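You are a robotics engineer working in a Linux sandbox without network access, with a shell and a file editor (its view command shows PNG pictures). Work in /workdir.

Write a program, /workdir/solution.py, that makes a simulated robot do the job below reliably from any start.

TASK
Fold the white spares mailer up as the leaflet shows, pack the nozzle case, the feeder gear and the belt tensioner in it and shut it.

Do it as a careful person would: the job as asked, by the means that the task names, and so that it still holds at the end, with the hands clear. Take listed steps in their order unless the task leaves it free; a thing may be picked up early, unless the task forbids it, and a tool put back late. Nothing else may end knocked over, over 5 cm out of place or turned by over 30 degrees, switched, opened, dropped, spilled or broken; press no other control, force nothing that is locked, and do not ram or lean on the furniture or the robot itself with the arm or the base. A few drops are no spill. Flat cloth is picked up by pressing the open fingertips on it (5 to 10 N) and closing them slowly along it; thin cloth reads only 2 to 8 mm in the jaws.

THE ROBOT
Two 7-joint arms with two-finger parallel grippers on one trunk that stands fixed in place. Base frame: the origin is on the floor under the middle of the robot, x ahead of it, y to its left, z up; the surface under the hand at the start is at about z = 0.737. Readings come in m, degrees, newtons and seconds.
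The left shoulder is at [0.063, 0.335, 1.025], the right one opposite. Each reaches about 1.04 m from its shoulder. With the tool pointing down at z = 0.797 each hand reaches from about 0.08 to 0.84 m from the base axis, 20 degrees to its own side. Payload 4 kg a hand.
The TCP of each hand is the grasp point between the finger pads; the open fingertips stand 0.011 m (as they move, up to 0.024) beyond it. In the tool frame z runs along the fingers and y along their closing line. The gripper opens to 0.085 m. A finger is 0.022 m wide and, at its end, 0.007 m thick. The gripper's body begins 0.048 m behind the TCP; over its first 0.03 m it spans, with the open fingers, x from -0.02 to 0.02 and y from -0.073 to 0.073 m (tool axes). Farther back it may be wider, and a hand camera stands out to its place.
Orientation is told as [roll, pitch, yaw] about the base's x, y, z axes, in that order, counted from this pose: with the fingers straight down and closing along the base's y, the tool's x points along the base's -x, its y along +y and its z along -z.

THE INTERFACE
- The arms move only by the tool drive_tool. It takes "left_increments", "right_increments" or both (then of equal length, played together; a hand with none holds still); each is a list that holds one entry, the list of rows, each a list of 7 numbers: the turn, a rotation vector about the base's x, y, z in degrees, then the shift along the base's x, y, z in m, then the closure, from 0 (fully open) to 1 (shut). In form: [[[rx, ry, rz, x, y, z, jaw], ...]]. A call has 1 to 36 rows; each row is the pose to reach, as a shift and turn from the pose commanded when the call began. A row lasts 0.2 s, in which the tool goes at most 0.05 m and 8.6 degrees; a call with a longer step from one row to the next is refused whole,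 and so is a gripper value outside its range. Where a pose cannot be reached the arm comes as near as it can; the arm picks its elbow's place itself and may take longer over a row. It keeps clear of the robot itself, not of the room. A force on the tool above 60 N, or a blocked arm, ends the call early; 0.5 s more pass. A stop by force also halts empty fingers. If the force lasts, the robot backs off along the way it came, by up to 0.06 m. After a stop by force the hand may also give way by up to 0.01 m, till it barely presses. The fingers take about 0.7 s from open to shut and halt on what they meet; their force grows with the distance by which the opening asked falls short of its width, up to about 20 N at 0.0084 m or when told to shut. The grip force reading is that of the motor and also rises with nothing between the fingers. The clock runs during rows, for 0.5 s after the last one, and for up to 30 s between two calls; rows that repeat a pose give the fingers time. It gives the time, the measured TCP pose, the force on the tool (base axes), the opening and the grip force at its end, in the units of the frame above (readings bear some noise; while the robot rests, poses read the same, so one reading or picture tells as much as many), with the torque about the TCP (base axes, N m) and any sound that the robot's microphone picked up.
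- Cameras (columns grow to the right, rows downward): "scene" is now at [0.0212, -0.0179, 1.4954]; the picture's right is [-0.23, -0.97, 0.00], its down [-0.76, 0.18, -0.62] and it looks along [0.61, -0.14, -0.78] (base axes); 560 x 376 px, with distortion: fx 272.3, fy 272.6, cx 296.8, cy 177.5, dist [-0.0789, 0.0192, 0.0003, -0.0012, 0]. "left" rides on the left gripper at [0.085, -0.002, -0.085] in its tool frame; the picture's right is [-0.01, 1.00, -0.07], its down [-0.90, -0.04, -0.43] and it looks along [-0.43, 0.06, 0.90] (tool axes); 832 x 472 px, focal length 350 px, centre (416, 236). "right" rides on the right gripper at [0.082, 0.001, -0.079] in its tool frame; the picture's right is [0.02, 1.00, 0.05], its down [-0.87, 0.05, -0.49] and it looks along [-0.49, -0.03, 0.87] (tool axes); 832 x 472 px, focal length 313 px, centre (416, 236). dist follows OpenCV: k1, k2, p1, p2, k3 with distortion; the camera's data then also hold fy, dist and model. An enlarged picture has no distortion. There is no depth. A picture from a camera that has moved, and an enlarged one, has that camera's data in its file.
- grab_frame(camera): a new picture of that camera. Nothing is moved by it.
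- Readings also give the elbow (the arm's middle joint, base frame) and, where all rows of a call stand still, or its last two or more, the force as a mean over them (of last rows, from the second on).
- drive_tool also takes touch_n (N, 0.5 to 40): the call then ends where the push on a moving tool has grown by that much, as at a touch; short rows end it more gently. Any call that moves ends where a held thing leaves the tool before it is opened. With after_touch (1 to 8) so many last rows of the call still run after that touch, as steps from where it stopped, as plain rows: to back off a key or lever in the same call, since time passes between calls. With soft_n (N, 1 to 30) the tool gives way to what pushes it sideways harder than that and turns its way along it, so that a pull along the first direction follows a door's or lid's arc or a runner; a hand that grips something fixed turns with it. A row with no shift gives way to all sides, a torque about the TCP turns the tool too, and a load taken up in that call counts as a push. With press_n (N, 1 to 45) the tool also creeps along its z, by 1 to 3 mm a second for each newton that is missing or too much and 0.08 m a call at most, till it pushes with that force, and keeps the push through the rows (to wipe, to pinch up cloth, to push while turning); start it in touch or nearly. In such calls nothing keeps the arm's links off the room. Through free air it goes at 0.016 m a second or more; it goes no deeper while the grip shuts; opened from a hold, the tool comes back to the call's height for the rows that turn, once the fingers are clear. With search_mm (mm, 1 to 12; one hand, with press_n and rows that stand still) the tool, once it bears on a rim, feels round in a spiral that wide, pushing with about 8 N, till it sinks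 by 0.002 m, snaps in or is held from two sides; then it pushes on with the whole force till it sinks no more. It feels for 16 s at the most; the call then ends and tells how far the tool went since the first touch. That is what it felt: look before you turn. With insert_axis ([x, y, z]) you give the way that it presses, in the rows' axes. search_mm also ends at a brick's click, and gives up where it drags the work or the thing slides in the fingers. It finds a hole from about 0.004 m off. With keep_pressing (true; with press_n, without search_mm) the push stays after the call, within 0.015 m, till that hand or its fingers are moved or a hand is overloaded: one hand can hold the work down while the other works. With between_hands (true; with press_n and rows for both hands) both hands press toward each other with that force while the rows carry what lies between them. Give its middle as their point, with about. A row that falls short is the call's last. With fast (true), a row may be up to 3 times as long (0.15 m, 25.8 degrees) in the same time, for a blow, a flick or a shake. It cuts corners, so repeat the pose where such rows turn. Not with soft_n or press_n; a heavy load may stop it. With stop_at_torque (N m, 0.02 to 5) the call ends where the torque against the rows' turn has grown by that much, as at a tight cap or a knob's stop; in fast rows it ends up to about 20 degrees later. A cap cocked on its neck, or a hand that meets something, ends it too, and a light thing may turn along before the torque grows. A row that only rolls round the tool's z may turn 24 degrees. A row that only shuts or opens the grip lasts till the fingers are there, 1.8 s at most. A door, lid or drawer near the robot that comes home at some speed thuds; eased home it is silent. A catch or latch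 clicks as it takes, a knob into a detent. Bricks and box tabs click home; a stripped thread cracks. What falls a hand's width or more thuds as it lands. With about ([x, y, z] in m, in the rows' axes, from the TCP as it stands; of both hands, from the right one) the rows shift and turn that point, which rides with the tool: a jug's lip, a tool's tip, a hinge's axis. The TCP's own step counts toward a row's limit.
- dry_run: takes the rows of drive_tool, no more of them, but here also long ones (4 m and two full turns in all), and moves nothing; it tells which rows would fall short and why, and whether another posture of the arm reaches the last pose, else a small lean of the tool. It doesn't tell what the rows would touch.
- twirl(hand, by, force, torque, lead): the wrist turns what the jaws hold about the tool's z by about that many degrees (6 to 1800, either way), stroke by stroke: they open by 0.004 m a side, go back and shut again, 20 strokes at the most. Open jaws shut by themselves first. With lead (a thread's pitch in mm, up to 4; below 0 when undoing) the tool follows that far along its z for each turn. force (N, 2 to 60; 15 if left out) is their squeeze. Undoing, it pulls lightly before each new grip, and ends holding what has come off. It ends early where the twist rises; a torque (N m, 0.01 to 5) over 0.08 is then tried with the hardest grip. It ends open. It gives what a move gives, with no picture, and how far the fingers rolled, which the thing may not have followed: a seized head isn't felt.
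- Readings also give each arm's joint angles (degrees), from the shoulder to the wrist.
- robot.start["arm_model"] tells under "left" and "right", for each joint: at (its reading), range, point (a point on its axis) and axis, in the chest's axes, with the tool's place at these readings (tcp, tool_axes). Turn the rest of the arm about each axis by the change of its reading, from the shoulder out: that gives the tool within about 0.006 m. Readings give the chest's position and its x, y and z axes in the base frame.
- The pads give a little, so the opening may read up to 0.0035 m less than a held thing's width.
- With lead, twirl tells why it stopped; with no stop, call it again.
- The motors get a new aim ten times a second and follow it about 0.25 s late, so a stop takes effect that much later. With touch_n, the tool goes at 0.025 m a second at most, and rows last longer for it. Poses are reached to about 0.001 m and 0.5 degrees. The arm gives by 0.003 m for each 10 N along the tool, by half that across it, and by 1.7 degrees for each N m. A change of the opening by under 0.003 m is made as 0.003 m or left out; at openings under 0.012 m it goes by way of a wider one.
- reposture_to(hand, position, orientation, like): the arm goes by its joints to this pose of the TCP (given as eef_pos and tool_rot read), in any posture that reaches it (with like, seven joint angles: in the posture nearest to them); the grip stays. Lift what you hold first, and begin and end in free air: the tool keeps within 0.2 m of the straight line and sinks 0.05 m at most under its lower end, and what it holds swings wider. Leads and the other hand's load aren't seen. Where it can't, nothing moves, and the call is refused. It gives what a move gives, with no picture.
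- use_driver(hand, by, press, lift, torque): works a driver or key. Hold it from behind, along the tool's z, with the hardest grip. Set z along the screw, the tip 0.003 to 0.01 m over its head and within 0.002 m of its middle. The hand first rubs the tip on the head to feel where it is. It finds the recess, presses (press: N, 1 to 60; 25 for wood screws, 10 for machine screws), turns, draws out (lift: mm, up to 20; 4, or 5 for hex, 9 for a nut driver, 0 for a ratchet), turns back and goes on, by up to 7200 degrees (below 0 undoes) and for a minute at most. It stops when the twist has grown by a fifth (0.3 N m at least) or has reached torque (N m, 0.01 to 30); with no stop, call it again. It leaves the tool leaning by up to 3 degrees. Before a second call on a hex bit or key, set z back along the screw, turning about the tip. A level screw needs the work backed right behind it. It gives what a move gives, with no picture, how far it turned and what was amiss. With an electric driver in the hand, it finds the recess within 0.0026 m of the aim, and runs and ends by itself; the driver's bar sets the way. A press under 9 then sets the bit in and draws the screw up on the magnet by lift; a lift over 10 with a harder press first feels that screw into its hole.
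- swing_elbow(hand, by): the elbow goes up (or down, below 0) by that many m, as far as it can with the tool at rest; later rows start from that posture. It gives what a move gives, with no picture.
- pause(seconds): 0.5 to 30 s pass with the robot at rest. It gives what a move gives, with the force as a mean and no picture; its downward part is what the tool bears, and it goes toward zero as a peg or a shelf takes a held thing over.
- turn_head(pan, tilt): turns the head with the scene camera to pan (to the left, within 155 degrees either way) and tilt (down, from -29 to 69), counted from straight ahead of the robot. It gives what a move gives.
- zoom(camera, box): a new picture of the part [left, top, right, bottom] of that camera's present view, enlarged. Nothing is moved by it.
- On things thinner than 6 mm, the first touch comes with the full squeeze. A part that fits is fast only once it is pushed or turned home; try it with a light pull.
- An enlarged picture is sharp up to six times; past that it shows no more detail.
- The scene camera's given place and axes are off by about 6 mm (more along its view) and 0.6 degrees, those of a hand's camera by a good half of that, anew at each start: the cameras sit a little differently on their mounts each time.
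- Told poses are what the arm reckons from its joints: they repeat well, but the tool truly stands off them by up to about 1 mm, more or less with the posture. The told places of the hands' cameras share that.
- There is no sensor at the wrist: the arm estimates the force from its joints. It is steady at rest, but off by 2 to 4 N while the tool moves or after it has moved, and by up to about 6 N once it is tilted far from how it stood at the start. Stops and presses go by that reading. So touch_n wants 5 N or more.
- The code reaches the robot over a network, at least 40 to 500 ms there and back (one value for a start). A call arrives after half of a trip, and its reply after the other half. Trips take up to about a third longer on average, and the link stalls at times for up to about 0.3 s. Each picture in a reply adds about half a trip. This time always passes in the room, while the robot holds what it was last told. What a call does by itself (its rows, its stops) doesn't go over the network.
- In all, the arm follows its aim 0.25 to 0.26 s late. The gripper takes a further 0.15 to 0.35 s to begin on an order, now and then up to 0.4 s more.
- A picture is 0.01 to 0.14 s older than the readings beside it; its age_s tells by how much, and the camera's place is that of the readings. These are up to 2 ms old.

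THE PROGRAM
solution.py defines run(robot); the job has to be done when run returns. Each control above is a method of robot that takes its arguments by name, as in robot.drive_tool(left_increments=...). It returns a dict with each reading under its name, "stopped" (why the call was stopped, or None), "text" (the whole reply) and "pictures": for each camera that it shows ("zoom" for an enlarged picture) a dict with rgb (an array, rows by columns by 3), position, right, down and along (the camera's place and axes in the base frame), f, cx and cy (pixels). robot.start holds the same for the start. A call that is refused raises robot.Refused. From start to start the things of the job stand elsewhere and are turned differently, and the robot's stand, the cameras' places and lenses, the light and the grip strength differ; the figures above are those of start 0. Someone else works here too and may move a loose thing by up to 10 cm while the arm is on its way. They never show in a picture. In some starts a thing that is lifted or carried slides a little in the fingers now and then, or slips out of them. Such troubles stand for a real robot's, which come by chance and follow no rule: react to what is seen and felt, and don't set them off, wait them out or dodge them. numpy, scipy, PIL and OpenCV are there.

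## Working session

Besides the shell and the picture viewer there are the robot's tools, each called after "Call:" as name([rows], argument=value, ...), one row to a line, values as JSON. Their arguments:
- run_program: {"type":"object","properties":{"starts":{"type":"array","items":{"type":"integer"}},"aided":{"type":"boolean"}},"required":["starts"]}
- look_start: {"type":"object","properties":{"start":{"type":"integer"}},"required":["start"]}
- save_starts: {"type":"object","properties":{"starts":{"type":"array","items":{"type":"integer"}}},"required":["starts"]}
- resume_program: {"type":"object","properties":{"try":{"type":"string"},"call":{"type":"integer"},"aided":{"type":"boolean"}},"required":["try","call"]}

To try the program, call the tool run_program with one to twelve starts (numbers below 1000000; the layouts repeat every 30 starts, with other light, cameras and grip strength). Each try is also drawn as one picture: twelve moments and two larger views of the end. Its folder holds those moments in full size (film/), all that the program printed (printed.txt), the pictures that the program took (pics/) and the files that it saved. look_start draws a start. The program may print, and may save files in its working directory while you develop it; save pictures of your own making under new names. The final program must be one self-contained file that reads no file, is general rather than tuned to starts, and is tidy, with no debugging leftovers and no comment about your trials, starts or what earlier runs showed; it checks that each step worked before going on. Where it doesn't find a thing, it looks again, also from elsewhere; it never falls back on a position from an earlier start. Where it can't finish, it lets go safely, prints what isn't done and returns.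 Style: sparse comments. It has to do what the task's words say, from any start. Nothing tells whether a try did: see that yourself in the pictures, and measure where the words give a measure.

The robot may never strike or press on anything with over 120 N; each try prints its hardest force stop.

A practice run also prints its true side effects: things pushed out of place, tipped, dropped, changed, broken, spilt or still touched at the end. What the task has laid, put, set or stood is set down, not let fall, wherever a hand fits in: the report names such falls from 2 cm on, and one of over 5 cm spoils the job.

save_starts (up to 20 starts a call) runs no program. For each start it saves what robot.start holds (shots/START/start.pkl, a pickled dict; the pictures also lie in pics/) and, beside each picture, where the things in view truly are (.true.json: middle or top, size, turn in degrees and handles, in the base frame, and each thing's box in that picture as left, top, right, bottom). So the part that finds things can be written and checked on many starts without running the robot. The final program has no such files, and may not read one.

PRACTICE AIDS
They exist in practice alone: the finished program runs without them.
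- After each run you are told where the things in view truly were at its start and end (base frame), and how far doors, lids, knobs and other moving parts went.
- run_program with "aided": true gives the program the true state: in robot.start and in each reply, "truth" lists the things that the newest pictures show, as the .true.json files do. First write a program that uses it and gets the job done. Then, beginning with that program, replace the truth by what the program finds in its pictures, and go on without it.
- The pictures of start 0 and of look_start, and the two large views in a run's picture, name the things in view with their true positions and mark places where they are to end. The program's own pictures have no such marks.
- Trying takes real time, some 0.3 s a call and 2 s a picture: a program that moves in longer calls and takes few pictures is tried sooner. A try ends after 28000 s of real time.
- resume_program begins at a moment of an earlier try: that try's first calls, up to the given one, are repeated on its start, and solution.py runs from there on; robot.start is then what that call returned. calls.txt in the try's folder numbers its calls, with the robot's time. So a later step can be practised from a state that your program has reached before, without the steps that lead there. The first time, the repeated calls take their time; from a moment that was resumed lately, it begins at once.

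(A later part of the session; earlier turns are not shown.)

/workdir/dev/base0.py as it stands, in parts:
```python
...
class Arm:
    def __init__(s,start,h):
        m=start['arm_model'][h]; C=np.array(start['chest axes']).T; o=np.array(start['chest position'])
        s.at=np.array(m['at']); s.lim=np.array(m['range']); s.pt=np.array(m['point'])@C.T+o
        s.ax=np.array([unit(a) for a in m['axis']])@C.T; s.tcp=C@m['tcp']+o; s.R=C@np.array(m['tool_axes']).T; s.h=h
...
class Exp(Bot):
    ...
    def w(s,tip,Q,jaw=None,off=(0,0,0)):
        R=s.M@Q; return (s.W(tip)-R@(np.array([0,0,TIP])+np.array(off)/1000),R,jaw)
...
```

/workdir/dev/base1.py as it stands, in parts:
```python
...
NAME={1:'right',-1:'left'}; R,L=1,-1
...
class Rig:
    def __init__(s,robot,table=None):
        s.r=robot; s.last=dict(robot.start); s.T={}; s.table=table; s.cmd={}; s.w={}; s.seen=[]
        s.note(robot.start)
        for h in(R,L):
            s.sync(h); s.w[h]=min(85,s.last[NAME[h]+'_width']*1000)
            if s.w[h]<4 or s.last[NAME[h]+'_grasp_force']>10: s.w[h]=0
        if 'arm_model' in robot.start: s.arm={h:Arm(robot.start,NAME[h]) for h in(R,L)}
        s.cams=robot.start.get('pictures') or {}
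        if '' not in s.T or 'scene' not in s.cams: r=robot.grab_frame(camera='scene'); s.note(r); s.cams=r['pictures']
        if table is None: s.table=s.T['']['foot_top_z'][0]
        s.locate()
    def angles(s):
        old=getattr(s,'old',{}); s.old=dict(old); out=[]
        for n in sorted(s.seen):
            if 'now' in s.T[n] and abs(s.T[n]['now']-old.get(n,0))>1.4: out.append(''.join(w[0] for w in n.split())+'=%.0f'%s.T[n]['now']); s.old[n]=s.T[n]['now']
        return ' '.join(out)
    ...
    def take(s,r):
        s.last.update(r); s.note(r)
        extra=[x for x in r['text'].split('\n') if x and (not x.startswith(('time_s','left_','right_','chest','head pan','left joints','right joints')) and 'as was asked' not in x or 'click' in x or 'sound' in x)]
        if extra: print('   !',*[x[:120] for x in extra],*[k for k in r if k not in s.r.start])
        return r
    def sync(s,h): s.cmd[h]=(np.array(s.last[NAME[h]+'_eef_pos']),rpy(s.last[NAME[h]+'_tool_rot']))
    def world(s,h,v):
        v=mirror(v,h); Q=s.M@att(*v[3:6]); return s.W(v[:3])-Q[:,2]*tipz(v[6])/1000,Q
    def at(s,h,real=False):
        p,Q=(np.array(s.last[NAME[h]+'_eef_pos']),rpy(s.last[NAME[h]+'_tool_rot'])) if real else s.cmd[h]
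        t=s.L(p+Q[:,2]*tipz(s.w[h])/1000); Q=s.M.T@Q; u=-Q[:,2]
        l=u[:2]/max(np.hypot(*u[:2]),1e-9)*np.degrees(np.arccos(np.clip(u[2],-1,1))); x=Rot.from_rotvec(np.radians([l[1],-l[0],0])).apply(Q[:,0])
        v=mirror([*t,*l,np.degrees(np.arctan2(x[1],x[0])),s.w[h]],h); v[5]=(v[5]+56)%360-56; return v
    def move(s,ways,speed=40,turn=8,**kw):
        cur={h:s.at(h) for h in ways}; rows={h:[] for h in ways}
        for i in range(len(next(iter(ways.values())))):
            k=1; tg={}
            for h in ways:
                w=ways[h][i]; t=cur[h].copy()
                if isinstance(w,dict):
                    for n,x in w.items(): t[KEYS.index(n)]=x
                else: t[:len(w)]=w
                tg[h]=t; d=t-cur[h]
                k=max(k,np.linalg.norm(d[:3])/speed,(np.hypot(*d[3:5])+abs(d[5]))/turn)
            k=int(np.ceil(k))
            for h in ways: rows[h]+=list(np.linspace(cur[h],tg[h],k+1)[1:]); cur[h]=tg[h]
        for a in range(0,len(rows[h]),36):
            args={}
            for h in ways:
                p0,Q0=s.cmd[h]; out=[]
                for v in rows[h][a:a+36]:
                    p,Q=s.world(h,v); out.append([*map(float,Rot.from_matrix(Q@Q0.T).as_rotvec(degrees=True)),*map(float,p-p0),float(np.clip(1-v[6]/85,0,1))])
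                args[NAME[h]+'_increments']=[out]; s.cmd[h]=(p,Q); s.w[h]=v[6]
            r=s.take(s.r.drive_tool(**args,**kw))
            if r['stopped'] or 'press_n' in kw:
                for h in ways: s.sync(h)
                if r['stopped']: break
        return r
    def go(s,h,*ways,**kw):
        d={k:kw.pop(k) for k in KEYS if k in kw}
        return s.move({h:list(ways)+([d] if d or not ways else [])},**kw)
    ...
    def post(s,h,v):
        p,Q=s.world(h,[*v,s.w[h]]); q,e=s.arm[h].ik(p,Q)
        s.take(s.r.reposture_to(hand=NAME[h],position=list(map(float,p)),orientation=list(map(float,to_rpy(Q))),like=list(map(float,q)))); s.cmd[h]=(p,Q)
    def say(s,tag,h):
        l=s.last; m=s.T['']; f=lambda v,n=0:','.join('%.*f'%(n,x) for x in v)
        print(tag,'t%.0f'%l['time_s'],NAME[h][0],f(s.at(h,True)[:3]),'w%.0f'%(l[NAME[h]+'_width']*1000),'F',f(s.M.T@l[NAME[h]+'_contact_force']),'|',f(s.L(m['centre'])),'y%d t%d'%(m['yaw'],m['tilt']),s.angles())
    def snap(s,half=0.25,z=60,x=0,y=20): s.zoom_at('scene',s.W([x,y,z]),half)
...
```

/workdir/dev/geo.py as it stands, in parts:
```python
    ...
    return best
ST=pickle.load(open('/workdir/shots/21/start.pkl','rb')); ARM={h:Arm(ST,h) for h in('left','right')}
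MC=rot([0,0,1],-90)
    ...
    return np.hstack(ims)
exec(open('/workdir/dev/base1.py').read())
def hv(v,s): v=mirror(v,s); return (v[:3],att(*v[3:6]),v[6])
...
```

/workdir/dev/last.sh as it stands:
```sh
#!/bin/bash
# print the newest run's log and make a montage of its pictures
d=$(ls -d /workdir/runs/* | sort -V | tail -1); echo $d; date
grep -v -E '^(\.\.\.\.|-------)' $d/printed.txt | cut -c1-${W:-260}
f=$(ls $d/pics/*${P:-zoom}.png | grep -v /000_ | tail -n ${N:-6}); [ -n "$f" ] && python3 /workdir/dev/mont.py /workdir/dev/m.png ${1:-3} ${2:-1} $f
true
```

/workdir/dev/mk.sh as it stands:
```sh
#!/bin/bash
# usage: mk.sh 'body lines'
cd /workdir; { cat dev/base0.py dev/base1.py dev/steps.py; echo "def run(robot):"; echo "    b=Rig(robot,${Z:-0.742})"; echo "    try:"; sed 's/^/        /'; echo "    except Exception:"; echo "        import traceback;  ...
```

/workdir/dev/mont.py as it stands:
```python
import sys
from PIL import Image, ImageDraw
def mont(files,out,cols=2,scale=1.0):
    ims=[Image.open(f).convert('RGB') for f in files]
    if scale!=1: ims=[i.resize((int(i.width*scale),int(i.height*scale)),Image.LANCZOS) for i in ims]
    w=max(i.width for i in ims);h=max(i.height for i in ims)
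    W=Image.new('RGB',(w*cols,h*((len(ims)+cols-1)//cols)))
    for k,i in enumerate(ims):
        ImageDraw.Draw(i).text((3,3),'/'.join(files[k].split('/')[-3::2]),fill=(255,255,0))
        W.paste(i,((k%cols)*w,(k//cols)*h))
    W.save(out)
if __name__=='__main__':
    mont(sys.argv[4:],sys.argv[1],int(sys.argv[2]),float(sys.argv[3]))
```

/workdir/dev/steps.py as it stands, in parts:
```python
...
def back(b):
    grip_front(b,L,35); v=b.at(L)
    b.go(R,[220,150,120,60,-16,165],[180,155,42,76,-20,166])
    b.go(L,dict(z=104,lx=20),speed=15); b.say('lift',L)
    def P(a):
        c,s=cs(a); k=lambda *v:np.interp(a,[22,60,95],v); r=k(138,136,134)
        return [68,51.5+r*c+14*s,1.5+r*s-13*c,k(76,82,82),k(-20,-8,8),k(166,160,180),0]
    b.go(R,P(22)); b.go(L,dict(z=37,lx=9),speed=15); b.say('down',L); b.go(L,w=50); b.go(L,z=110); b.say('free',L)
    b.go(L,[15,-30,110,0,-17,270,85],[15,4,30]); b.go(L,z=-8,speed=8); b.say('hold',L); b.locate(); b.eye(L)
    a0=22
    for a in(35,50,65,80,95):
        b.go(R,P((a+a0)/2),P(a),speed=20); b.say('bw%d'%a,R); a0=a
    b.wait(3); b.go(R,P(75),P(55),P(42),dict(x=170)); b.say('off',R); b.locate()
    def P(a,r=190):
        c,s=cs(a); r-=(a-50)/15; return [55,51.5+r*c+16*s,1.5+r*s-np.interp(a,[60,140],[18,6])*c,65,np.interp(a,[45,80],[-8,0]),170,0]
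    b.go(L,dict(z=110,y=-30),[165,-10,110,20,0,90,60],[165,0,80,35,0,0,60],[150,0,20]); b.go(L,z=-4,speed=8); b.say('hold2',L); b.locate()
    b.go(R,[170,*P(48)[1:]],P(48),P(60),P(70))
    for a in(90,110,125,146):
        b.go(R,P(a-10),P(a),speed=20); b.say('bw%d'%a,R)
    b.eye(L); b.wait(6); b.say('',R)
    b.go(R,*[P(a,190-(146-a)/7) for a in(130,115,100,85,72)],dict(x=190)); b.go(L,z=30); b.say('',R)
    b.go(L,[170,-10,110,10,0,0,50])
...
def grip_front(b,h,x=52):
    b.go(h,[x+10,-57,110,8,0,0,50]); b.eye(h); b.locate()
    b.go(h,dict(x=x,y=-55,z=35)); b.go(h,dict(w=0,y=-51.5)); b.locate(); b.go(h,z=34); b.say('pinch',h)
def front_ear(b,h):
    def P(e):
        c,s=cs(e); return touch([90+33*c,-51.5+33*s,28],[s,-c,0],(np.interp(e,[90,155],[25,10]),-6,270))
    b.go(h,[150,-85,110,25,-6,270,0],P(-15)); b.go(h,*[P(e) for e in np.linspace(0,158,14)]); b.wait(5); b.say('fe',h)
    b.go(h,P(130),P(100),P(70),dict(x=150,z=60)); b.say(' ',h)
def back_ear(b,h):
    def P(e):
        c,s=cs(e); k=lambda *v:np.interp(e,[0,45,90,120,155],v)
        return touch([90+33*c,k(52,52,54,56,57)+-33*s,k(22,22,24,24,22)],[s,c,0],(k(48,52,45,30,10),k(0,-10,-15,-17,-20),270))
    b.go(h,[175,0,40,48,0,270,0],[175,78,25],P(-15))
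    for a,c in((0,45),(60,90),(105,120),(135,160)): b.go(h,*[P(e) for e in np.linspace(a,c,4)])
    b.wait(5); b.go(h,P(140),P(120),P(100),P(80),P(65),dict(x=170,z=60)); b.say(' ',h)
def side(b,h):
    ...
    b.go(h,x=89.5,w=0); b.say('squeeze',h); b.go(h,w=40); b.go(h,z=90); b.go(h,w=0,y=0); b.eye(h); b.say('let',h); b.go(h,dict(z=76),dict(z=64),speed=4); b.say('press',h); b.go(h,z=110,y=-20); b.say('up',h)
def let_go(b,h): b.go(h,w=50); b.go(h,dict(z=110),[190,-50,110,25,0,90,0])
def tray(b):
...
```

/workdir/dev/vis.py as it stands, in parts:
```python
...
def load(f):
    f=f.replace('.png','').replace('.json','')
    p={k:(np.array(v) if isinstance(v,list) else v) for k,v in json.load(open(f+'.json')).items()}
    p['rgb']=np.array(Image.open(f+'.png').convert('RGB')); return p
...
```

```bash
cd /workdir && N=1 dev/last.sh 1 1
```

```text
/workdir/runs/024_start21
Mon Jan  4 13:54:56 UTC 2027
pinch t53 l 36,-52,23 w3 F 1,1,2 | 0,0,2 y-89 t0 fw=90
lift t57 l 36,-52,92 w3 F 0,-0,-1 | 6,-1,68 y-90 t16 fw=79
down t60 l 36,-52,24 w3 F -1,-0,0 | -0,-3,19 y-89 t17 fw=107 rlw=5
free t63 l 36,-53,98 w50 F 0,-0,1 | 1,-3,20 y-90 t16 fw=83
hold t73 l 16,3,5 w86 F -7,-9,46 | 0,1,1 y-88 t0 bw=23 l=4 rlw=42
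bw35 t74 r 68,171,70 w0 F 6,2,-5 | 0,0,1 y-88 t0 bw=36 rlw=46
bw50 t75 r 68,149,99 w0 F 5,3,-3 | 0,0,1 y-88 t0 bw=50 l=6
bw65 t76 r 69,121,121 w0 F 6,3,-0 | 0,0,1 y-88 t0 bw=64 rlw=40
bw80 t78 r 68,88,132 w0 F 6,4,0 | 0,0,1 y-88 t0 bw=77 rlw=33
bw95 t79 r 68,53,136 w0 F 5,4,2 | 0,0,1 y-88 t0 bw=92 rlw=25
off t85 r 169,161,83 w0 F 5,1,1 | 0,0,1 y-88 t0 bw=44 l=1 rlw=22
   ! stopped in row 3 (left hand): the held thing left the tool; the commanded pose is now the measured one left joints allow a turn about the tool's z of stopped in row 3 (left hand)
hold2 t88 l 17,-20,6 w62 F -2,-5,18 | -0,-4,1 y-88 t0 
bw90 t92 r 54,67,189 w0 F 5,1,-0 | -2,5,1 y-85 t0 bw=42
bw110 t94 r 55,3,180 w0 F 4,1,-1 | -2,5,1 y-85 t0 
bw125 t95 r 55,-42,158 w0 F 5,1,1 | -2,5,1 y-85 t0 
bw146 t97 r 54,-92,109 w0 F 5,1,-1 | -2,5,1 y-85 t0 
 t103 r 55,-92,109 w0 F 4,1,-1 | -2,5,1 y-85 t0 
   ! stopped in row 1 (left hand): the held thing left the tool; the commanded pose is now the measured one left joints allow a turn about the tool's z of stopped in row 1 (left hand)
 t108 r 190,122,166 w0 F 4,2,-1 | -2,4,2 y-85 t0 
pinch t124 l 52,-52,34 w3 F 1,0,2 | 0,0,2 y-88 t0 fw=90
  t140 r 170,27,60 w0 F 2,1,-0 | 0,0,2 y-88 t0 
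fe t152 r 65,-24,28 w0 F -1,1,-2 | -0,-1,2 y-88 t0 rfe=152
  t153 r 150,-26,60 w0 F 0,-0,-1 | 0,0,2 y-88 t0 rfe=89
   ! right hand out of reach, approached as far as the arm can: row 30 (row 30: joint 7 at its end (1 is at the shoulder); sh right hand out of reach, approached as far as the arm can
   ! right hand out of reach, approached as far as the arm can: row 1 (row 1: joint 7 at its end (1 is at the shoulder); shor right hand out of reach, approached as far as the arm can
pinch t172 r 88,-59,36 w3 F -1,-1,0 | 0,0,-1 y-31 t5 bw=40 fw=81 rfe=-1
   ! left hand out of reach, approached as far as the arm can: row 12 (row 12: joint 4 at its end (1 is at the shoulder); sho left hand out of reach, approached as far as the arm can left joints allow a turn about the tool's z of
  t194 l 88,100,50 w0 F 1,-1,1 | 3,4,-2 y-33 t6 bw=15 rfe=2
fe t206 l -14,50,22 w0 F 0,-2,0 | 3,4,-2 y-33 t6 
  t207 l 70,49,53 w0 F 1,-1,0 | 3,4,-2 y-33 t6 
   ! left hand out of reach, approached as far as the arm can: row 3 (row 3: joint 4 at its end (1 is at the shoulder); short left hand out of reach, approached as far as the arm can left joints allow a turn about the tool's z of
   ! right hand out of reach, approached as far as the arm can: row 3 (row 3: joint 7 at its end (1 is at the shoulder); shor right hand out of reach, approached as far as the arm can
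roll t210 l 150,60,52 w0 F 0,-2,1 | 1,1,7 y-32 t6 fw=72
on t212 l 108,60,52 w0 F 1,-1,0 | 1,2,-3 y-32 t8 fw=82 rfe=1
open t221 l 8,66,156 w75 F -1,-2,0 | -1,1,-3 y-32 t7 
   ! left hand out of reach, approached as far as the arm can: row 4 (row 4: joint 6, 7 at its end (1 is at the shoulder); sh left hand out of reach, approached as far as the arm can left joints allow a turn about the tool's z of
roll165 t231 l -26,62,82 w23 F -1,-1,1 | -1,0,-3 y-32 t7 
roll178 t232 l -21,62,79 w13 F 0,-1,0 | -1,0,-3 y-32 t7 
squeeze t233 l -21,62,78 w0 F 0,-0,1 | -1,0,-2 y-32 t7 
   ! left hand out of reach, approached as far as the arm can: row 2 (row 2: joint 6, 7 at its end (1 is at the shoulder); sh left hand out of reach, approached as far as the arm can left joints allow a turn about the tool's z of
let t237 l -18,68,132 w0 F -1,-1,2 | -1,0,-2 y-32 t7 
press t239 l -19,69,106 w0 F -1,-1,2 | -1,0,-2 y-32 t7 
up t240 l -19,49,152 w0 F 1,-0,2 | -1,0,-2 y-32 t7 
   ! right hand out of reach, approached as far as the arm can: row 2 (row 2: joint 7 at its end (1 is at the shoulder); shor heard: thud right hand out of reach, approached as far as the arm can heard
   ! heard: thud left joints allow a turn about the tool's z of heard
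   ! left hand out of reach, approached as far as the arm can: row 25 (row 25: the arm would meet the other arm; short by 0.0 left hand out of reach, approached as far as the arm can left joints allow a turn about the tool's z of
   ! left hand out of reach, approached as far as the arm can: row 10 (row 10: joint 4 at its end (1 is at the shoulder); sho left hand out of reach, approached as far as the arm can left joints allow a turn about the tool's z of
pinch t254 l 23,294,113 w0 F 1,1,2 | 0,0,-717 y-131 t24 
   ! right hand out of reach, approached as far as the arm can: row 13 (row 13: the arm would meet the robot's body; short by right hand out of reach, approached as far as the arm can
roll t266 r 256,155,56 w0 F 3,1,-1 | 0,0,-717 y-131 t24 
on t269 r 214,155,56 w0 F 1,3,-1 | 0,0,-717 y-131 t24 
   ! right hand out of reach, approached as far as the arm can: row 1 (row 1: the arm would meet the other arm; short by 0.00 right hand out of reach, approached as far as the arm can
open t278 r 121,158,154 w75 F 1,2,-1 | 0,0,-717 y-131 t24 
   ! stops so far: 1, the hardest at 76 N stopped in row 2 (left hand): the force on the tool passed its limit at 76 N (the readings are from after the stop) (han stops so far stopped in row 2 (left hand)
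roll165 t288 r 63,155,93 w27 F -2,4,3 | 0,0,-717 y-131 t24 
   ! right hand out of reach, approached as far as the arm can: row 21 (row 21: the arm would meet the robot's body; short by stops so far: 1, the hardest at 76 N right hand out of reach, approached as far as the arm can stops so far
   ! right hand out of reach, approached as far as the arm can: row 1 (row 1: the arm would meet the robot's body; short by 0 stops so far: 1, the hardest at 76 N right hand out of reach, approached as far as the arm can stops so far
roll178 t294 r 75,101,68 w17 F 1,-0,1 | 0,0,-717 y-131 t24 
   ! stops so far: 1, the hardest at 76 N stops so far
squeeze t296 r 75,101,68 w0 F 1,-0,1 | 0,0,-717 y-131 t24 
   ! stops so far: 1, the hardest at 76 N stops so far
   ! right hand out of reach, approached as far as the arm can: row 2 (row 2: the arm would meet the other arm; short by 0.00 stops so far: 1, the hardest at 76 N right hand out of reach, approached as far as the arm can stops so far
   ! stops so far: 1, the hardest at 76 N stops so far
let t299 r 76,109,126 w0 F 1,1,-0 | 0,0,-717 y-131 t24 
   ! stops so far: 1, the hardest at 76 N stops so far
press t301 r 75,110,100 w0 F 1,0,0 | 0,0,-717 y-131 t24 
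   ! stops so far: 1, the hardest at 76 N stops so far
up t302 r 76,89,146 w0 F -0,0,-1 | 0,0,-717 y-131 t24 
   ! stops so far: 1, the hardest at 76 N left joints allow a turn about the tool's z of stops so far
   ! left hand out of reach, approached as far as the arm can: row 21 (row 21: the arm would meet the other arm; short by 0.0 stops so far: 1, the hardest at 76 N left hand out of reach, approached as far as the arm can left joints allow a turn about the tool'
   ! right hand out of reach, approached as far as the arm can: row 1 (row 1: the arm would meet the other arm; short by 0.03 stops so far: 1, the hardest at 76 N right hand out of reach, approached as far as the arm can stops so far
tray t309 r 76,90,146 w0 F -1,2,-1 | 0,0,-717 y-131 t24 
```

View /workdir/dev/m.png

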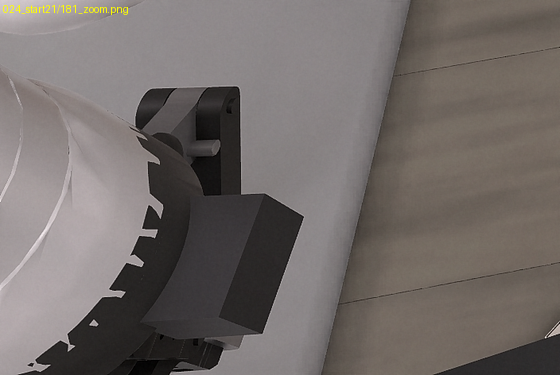

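```bash
cd /workdir
python3 - <<'E'
s=open('/workdir/dev/base1.py').read()
s=s.replace("if s.w[h]<4 or s.last[NAME[h]+'_grasp_force']>10: s.w[h]=0","if s.w[h]<12: s.w[h]=0")
a=s.index("        extra=[x for x in r['text']"); b=s.index("        return r\n    def sync")
s=s[:a]+"""        if r.get('heard'): print('   heard',r['heard'])
        bad=[x[:150] for x in r['text'].split('\\n') if 'out of reach' in x or 'passed its limit' in x or 'blocked' in x]
        if bad: print(bad,r['left_joint angles'],r['right_joint angles']); s.say('abort',R); s.say('abort',L); s.snap(); raise RuntimeError
"""+s[b:]
a=s.index("        for a in range(0,len(rows[h]),36):"); b=s.index("    def go(")
s=s[:a]+"""        a=0
        while a<len(rows[h]):
            args={}
            for h in ways:
                p0,Q0=s.cmd[h]; out=[]
                for v in rows[h][a:a+36]:
                    p,Q=s.world(h,v); out.append([*map(float,Rot.from_matrix(Q@Q0.T).as_rotvec(degrees=True)),*map(float,p-p0),float(np.clip(1-v[6]/85,0,1))])
                args[NAME[h]+'_increments']=[out]; s.cmd[h]=(p,Q); s.w[h]=v[6]
            r=s.take(s.r.drive_tool(**args,**kw)); n=36
            if r['stopped'] or 'press_n' in kw:
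                for h in ways: s.sync(h)
            if r['stopped']:
                if 'left the tool' not in r['stopped']: break
                n=int(r['text'].split('stopped in row ')[1].split()[0])-1; print('   (left tool)')
            a+=n
        return r
"""+s[b:]
s=s.replace("'y%d t%d'%(m['yaw'],m['tilt']),s.angles())","'y%d t%d'%(m['yaw'],m['tilt']),s.angles(),'J'+f(l[NAME[h]+'_joint angles'][2:]) if JOINTS else '')")
s=s.replace("        if 'arm_model' in robot.start: s.arm={h:Arm(robot.start,NAME[h]) for h in(R,L)}","        s.arm={h:Arm(robot.start if 'arm_model' in robot.start else MODEL,NAME[h]) for h in(R,L)}")
import pickle,json
st=pickle.load(open('/workdir/shots/21/start.pkl','rb'))
open('/workdir/dev/model.py','w').write('MODEL='+repr({k:st[k] for k in('arm_model','chest axes','chest position')})+'\n')
s+="""JOINTS=1
def park(b,h,cam,w=0,lx=15):
    v=b.at(h); b.go(h,dict(z=max(v[2],110)),[250,-40,170,lx,0,v[5] if abs(v[5]-cam)<100 else 135,w])
    q=b.last[NAME[h]+'_joint angles']
    if abs(q[2])>50 or abs(q[4])>80 or q[5]<0: print('  repost',q); b.post(h,[250,-40,170,lx,0,cam])
    else: b.go(h,cam=cam)
"""
open('/workdir/dev/base1.py','w').write(s)
s=open('/workdir/dev/steps.py').read()
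a=s.index("def let_go")
s=s[:a]+'''def let_go(b,h,cam=270): b.go(h,w=50); b.go(h,z=110); park(b,h,cam)
def tray(b):
    park(b,R,270); grip_front(b,L); back_ear(b,R); front_ear(b,R); park(b,R,0); let_go(b,L)
    grip_front(b,R); back_ear(b,L); front_ear(b,L); side(b,L); park(b,L,0); let_go(b,R)
    grip_front(b,L); side(b,R); let_go(b,L,90); park(b,R,90); b.snap(.2); b.say('tray',R)
'''
s=s.replace("    grip_front(b,L,35); v=b.at(L)","    b.go(L,z=110); grip_front(b,L,35); v=b.at(L); park(b,R,165)")
open('/workdir/dev/steps.py','w').write(s)
E
sed -i 's#dev/base0.py dev/base1.py#dev/model.py dev/base0.py dev/base1.py#' dev/mk.sh; sed -i "s/print('-'\*1800)/print('-'*1500)/" dev/mk.sh; dev/mk.sh <<'E'
b.say('',R); back(b); tray(b)
E
```

```text
(no output)
```

Call:
resume_program(try="020_start21", call=12, aided=true)

```text
start 21: the program ran to its end; ended at 342 s after 148 calls; force stops 0; side effects: none; picture: runs/025_start21/film.png
truly, at the start (base frame, m): white spares mailer middle [0.596, -0.07, 0.743], turned -84.0 degrees; nozzle case middle [0.775, 0.205, 0.75], turned 95.0 degrees; white spares mailer inside top [0.6, -0.069, 0.745], turned -84.0 degrees; feeder gear middle [0.678, -0.369, 0.751], turned 49.0 degrees; belt tensioner middle [0.565, -0.376, 0.75], turned 6.0 degrees; white spares mailer left wall top middle [0.578, 0.095, 0.743], turned to -0.0 degrees (shut 90.0, open 0.0); white spares mailer left outer wall middle [0.582, 0.058, 0.743], turned to -0.0 degrees (shut 90.0, open 0.0); white spares mailer left inner wall middle [0.574, 0.132, 0.743], turned to -0.0 degrees (shut 90.0, open 0.0); white spares mailer left front ear middle [0.5, 0.033, 0.743], turned to -0.0 degrees (shut 90.0, open 0.0); white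 spares mailer left back ear middle [0.668, 0.052, 0.743], turned to 0.0 degrees (shut 90.0, open 0.0); white spares mailer front wall middle [0.511, -0.079, 0.743], turned to -0.0 degrees (shut 90.0, open 0.0); white spares mailer back wall middle [0.682, -0.06, 0.743], turned to -0.0 degrees (shut 90.0, open 0.0); white spares mailer left lid wing middle [0.753, 0.056, 0.743], turned to 0.0 degrees (shut 90.0, open 0.0); white spares mailer lid middle [0.765, -0.051, 0.743], turned to -0.0 degrees (shut 90.0, open 0.0); white spares mailer right front ear middle [0.524, -0.191, 0.743], turned to -0.0 degrees (shut 90.0, open 0.0); white spares mailer right outer wall middle [0.61, -0.197, 0.743], turned to -0.0 degrees (shut 90.0, open 0.0)
truly, at the end (base frame, m): white spares mailer middle [0.572, 0.0, 0.743], turned -88.0 degrees; nozzle case middle [0.775, 0.205, 0.75], turned 95.0 degrees; white spares mailer inside top [0.576, 0.0, 0.745], turned -88.0 degrees; feeder gear middle [0.678, -0.369, 0.751], turned 49.0 degrees; belt tensioner middle [0.565, -0.376, 0.75], turned 6.0 degrees; white spares mailer left wall top middle [0.567, 0.138, 0.799], turned to 44.1 degrees (shut 90.0, open 0.0); white spares mailer left inner wall middle [0.568, 0.108, 0.816], turned to 62.8 degrees (shut 90.0, open 0.0); white spares mailer right wall top middle [0.575, -0.091, 0.813], turned to 81.3 degrees (shut 90.0, open 0.0); white spares mailer right lid wing middle [0.657, -0.093, 0.859], turned to 59.3 degrees (shut 90.0, open 0.0); white spares mailer left outer wall middle [0.568, 0.116, 0.769], turned to 48.4 degrees (shut 90.0, open 0.0); white spares mailer left lid wing middle [0.669, 0.11, 0.851], turned to 1.3 degrees (shut 90.0, open 0.0); white spares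 mailer right outer wall middle [0.575, -0.094, 0.778], turned to 89.6 degrees (shut 90.0, open 0.0); white spares mailer left front ear middle [0.54, 0.089, 0.777], turned to 87.5 degrees (shut 90.0, open 0.0); white spares mailer right front ear middle [0.546, -0.092, 0.777], turned to 89.5 degrees (shut 90.0, open 0.0); white spares mailer right inner wall middle [0.574, -0.087, 0.78], turned to 98.0 degrees (shut 90.0, open 0.0); white spares mailer right back ear middle [0.621, -0.089, 0.783], turned to 89.3 degrees (shut 90.0, open 0.0)
truly, parts that move: white spares mailer left wall top turns from 90 (shut) to 0 (open) degrees: -0 at the start, -0 to 80 on the way, 44.1 at the end; white spares mailer left outer wall turns from 90 (shut) to 0 (open) degrees: -0 at the start, -0.1 to 90.4 on the way, 48.4 at the end; white spares mailer left inner wall turns from 90 (shut) to 0 (open) degrees: -0 at the start, -0 to 110.3 on the way, 62.8 at the end; white spares mailer left front ear turns from 90 (shut) to 0 (open) degrees: -0 at the start, -0.8 to 150.3 on the way, 87.5 at the end; white spares mailer left back ear turns from 90 (shut) to 0 (open) degrees: 0 at the start, -4.4 to 150.4 on the way, 87.6 at the end; white spares mailer front wall turns from 90 (shut) to 0 (open) degrees: -0 at the start, -0 to 106.4 on the way, 89.7 at the end; white spares mailer back wall turns from 90 (shut) to 0 (open) degrees: -0 at the start, -0 to 121.3 on the way, 63.3 at the end; white spares mailer left lid wing turns from 90 (shut) to 0 (open) degrees: 0 at the start, 0 to 1.4 on the way, 1.3 at the end
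| -0,-1,2 y-88 t0 lbe=88 liw=63 low=51 lwt=44 J-54,82,46,67,118
pinch t293 l 50,-51,35 w3 F 2,-1,1 | 0,1,2 y-88 t1 low=48 J0,92,-11,41,-111
roll t296 r 265,-8,8 w0 F 4,-1,-1 | 0,0,20 y-88 t10 fw=85 J-78,86,44,57,166
on t299 r 223,-8,8 w0 F 3,-0,1 | 0,1,2 y-88 t0 fw=90 riw=5 row=10 rwt=5 J-77,90,45,52,162
open t307 r 123,-9,109 w76 F 0,0,1 | -0,-1,2 y-88 t0 rbe=90 riw=6 rlw=95 row=90 rwt=7 J-72,91,46,53,134
roll165 t319 r 84,-8,28 w24 F -2,1,2 | -0,-1,2 y-88 t0 riw=74 rlw=59 rwt=88 J-53,82,54,62,118
roll178 t320 r 88,-8,27 w18 F -3,-1,5 | 1,-1,2 y-88 t0 riw=89 rwt=80 J-54,83,54,61,118
squeeze t322 r 90,-8,27 w9 F -1,-2,6 | 0,0,2 y-88 t0 riw=109 rwt=71 J-54,83,54,62,118
let t325 r 90,-0,90 w0 F -2,-0,-1 | -0,-1,2 y-88 t0 riw=105 rwt=75 J-57,78,50,69,122
   heard click
press t327 r 89,0,73 w0 F 1,-2,14 | 0,0,2 y-88 t0 riw=98 rwt=81 J-56,79,51,67,122
up t328 r 91,-20,110 w0 F -1,-0,2 | -0,-1,2 y-88 t0  J-58,81,48,69,121
tray t342 r 250,-40,170 w0 F 0,0,0 | 0,0,1 y-88 t0  J-27,89,-1,60,-3
---------------------------------------------------------------------------------------------------------------------------------------------------------------------------------------------------------------------------------------------------------------------------------------------------------------------------------------------------------------------------------------------------------------------------------------------------------------------------------------------------------------------------------------------------------------------------------------------------------------------------------------------------------------------------------------------------------------------------------------------------------------------------------------------------------------------------------------------------------------------------------------------------------------------------------------------------------------------------------------------------------------------------------------------------------------------------------------------------------------------------------------------------------------------------------------------------------------------------------------------------------------------------------------------------------------------------------------------------------------------------------------------------------------------------------------------------------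---------------------------------------------------------------------------------------------------
```

```bash
cd /workdir && N=1 dev/last.sh 1 1 | head -70
```

```text
/workdir/runs/025_start21
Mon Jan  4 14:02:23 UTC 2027
 t46 r 228,-67,60 w0 F -0,-0,-0 | 0,0,1 y-89 t0 fw=83 J18,125,93,-43,-30
pinch t53 l 36,-52,22 w3 F -1,-0,3 | 0,0,2 y-90 t0 fw=90 J14,90,-26,44,-98
  repost [24.9, 32.3, 40.9, 93.3, 141.8, -69.7, -91.5]
lift t72 l 35,-53,91 w3 F 1,-1,1 | 5,-2,69 y-90 t17 fw=79 J6,94,-34,46,-88
down t75 l 36,-52,25 w3 F 1,0,3 | -1,-2,20 y-89 t16 fw=106 rlw=5 J13,91,-27,43,-97
free t77 l 36,-52,98 w50 F 1,-1,1 | -1,-2,22 y-90 t14 fw=83 low=2 rlw=4 J16,87,-24,52,-101
hold t88 l 16,4,6 w86 F -8,-11,44 | -2,2,1 y-88 t0 bw=22 low=1 l=4 rlw=40 J-30,89,61,40,96
bw35 t89 r 68,171,70 w0 F 6,4,-3 | 0,1,1 y-88 t0 bw=36 rlw=46 J-40,54,-47,60,121
bw50 t90 r 69,149,98 w0 F 7,3,-3 | 0,1,1 y-88 t0 bw=50 l=6 J-40,55,-47,64,115
bw65 t91 r 68,121,120 w0 F 5,3,-1 | 0,1,1 y-88 t0 bw=64 rlw=40 J-38,59,-48,68,113
bw80 t92 r 68,88,134 w0 F 6,3,0 | 0,1,1 y-88 t0 bw=78 rlw=33 J-39,61,-45,71,116
bw95 t92 r 68,53,137 w0 F 6,3,-0 | 0,1,1 y-88 t0 bw=93 rlw=25 J-39,63,-42,74,121
off t100 r 169,163,84 w0 F 4,1,-0 | 0,1,1 y-88 t0 bw=45 l=1 rlw=21 J-37,47,-44,74,115
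hold2 t112 l 151,-2,7 w66 F -2,-7,46 | -0,-6,2 y-88 t0  J-7,93,-46,45,-52
bw90 t116 r 55,69,191 w0 F 7,3,2 | -1,1,16 y-88 t6 bw=86 low=3 lwt=5 l=4 J-34,73,-42,62,105
bw110 t118 r 56,4,180 w0 F 9,2,2 | -1,1,16 y-88 t6 bw=108 lbe=-2 l=6 J-38,89,-44,54,113
bw125 t120 r 55,-42,158 w0 F 3,2,0 | -1,1,2 y-88 t0 bw=121 low=-0 lwt=3 J-39,99,-47,48,121
bw146 t121 r 55,-91,109 w0 F 4,3,1 | -1,1,2 y-88 t0 l=16 rbe=-2 rlw=18 J-41,109,-50,39,132
 t128 r 55,-91,109 w0 F 5,2,1 | 0,1,2 y-88 t0 fw=81 lbe=-4 J-41,109,-50,40,132
   (left tool)
 t133 r 190,123,166 w0 F 4,1,1 | 0,2,2 y-88 t0 bw=79 lbe=-1 lwt=1 l=4 J-30,52,-36,80,104
pinch t147 l 51,-51,35 w3 F 1,-2,4 | 0,0,1 y-88 t0 bw=76 fw=90 J13,91,-24,44,-101
  t164 r 171,27,60 w0 F 3,0,-1 | -1,1,2 y-88 t0 rbe=88 rlw=59 J-78,94,44,39,159
fe t176 r 67,-24,29 w0 F -1,0,1 | -1,0,1 y-88 t0 bw=75 rfe=152 J-52,93,51,45,118
  t178 r 150,-25,59 w0 F 2,0,0 | -1,0,2 y-88 t0 rfe=89 J-65,100,47,40,136
pinch t204 r 51,-51,35 w3 F -1,-1,1 | 0,0,2 y-88 t0  J2,91,-12,42,-105
  t220 l 170,27,61 w0 F 2,-0,-1 | 0,0,2 y-88 t0 bw=68 lbe=88 J-73,101,41,30,157
fe t232 l 66,-23,29 w0 F -0,1,2 | 1,-0,1 y-88 t0 lfe=150 J-43,94,44,40,118
  t233 l 151,-25,60 w0 F 1,0,0 | 0,0,2 y-88 t0 lfe=88 J-58,105,40,33,135
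roll t236 l 265,-8,8 w0 F 1,-0,1 | 0,0,21 y-88 t9 fw=88 row=7 J-75,94,44,50,162
on t239 l 222,-8,8 w0 F 0,1,-1 | 0,1,2 y-88 t0 fw=90 liw=4 low=9 lwt=5 row=1 J-74,96,45,44,157
open t247 l 123,-8,108 w75 F 1,2,1 | -0,-1,2 y-88 t0 lbe=90 lfe=90 liw=6 low=90 lwt=6 J-69,95,43,47,131
roll165 t258 l 83,-8,28 w24 F 2,0,4 | -0,-1,1 y-88 t0 liw=82 lwt=80 J-50,83,51,60,115
roll178 t259 l 87,-9,26 w17 F 4,-0,4 | -1,-1,1 y-88 t0 liw=94 lwt=77 J-50,84,51,59,115
squeeze t261 l 90,-9,27 w9 F 0,-2,7 | -0,-1,1 y-88 t0 liw=110 lwt=70 J-50,84,51,59,115
let t264 l 90,-1,90 w0 F 0,-0,1 | -0,-1,1 y-88 t0  J-54,79,47,67,119
press t266 l 86,-0,74 w0 F -0,-3,18 | -0,-1,1 y-88 t0 lfe=88 liw=69 low=53 lwt=48 J-52,80,48,65,118
up t267 l 90,-21,110 w0 F 2,0,2 | -0,-1,2 y-88 t0 lbe=88 liw=63 low=51 lwt=44 J-54,82,46,67,118
pinch t293 l 50,-51,35 w3 F 2,-1,1 | 0,1,2 y-88 t1 low=48 J0,92,-11,41,-111
roll t296 r 265,-8,8 w0 F 4,-1,-1 | 0,0,20 y-88 t10 fw=85 J-78,86,44,57,166
on t299 r 223,-8,8 w0 F 3,-0,1 | 0,1,2 y-88 t0 fw=90 riw=5 row=10 rwt=5 J-77,90,45,52,162
open t307 r 123,-9,109 w76 F 0,0,1 | -0,-1,2 y-88 t0 rbe=90 riw=6 rlw=95 row=90 rwt=7 J-72,91,46,53,134
roll165 t319 r 84,-8,28 w24 F -2,1,2 | -0,-1,2 y-88 t0 riw=74 rlw=59 rwt=88 J-53,82,54,62,118
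roll178 t320 r 88,-8,27 w18 F -3,-1,5 | 1,-1,2 y-88 t0 riw=89 rwt=80 J-54,83,54,61,118
squeeze t322 r 90,-8,27 w9 F -1,-2,6 | 0,0,2 y-88 t0 riw=109 rwt=71 J-54,83,54,62,118
let t325 r 90,-0,90 w0 F -2,-0,-1 | -0,-1,2 y-88 t0 riw=105 rwt=75 J-57,78,50,69,122
   heard click
press t327 r 89,0,73 w0 F 1,-2,14 | 0,0,2 y-88 t0 riw=98 rwt=81 J-56,79,51,67,122
up t328 r 91,-20,110 w0 F -1,-0,2 | -0,-1,2 y-88 t0  J-58,81,48,69,121
tray t342 r 250,-40,170 w0 F 0,0,0 | 0,0,1 y-88 t0  J-27,89,-1,60,-3
```

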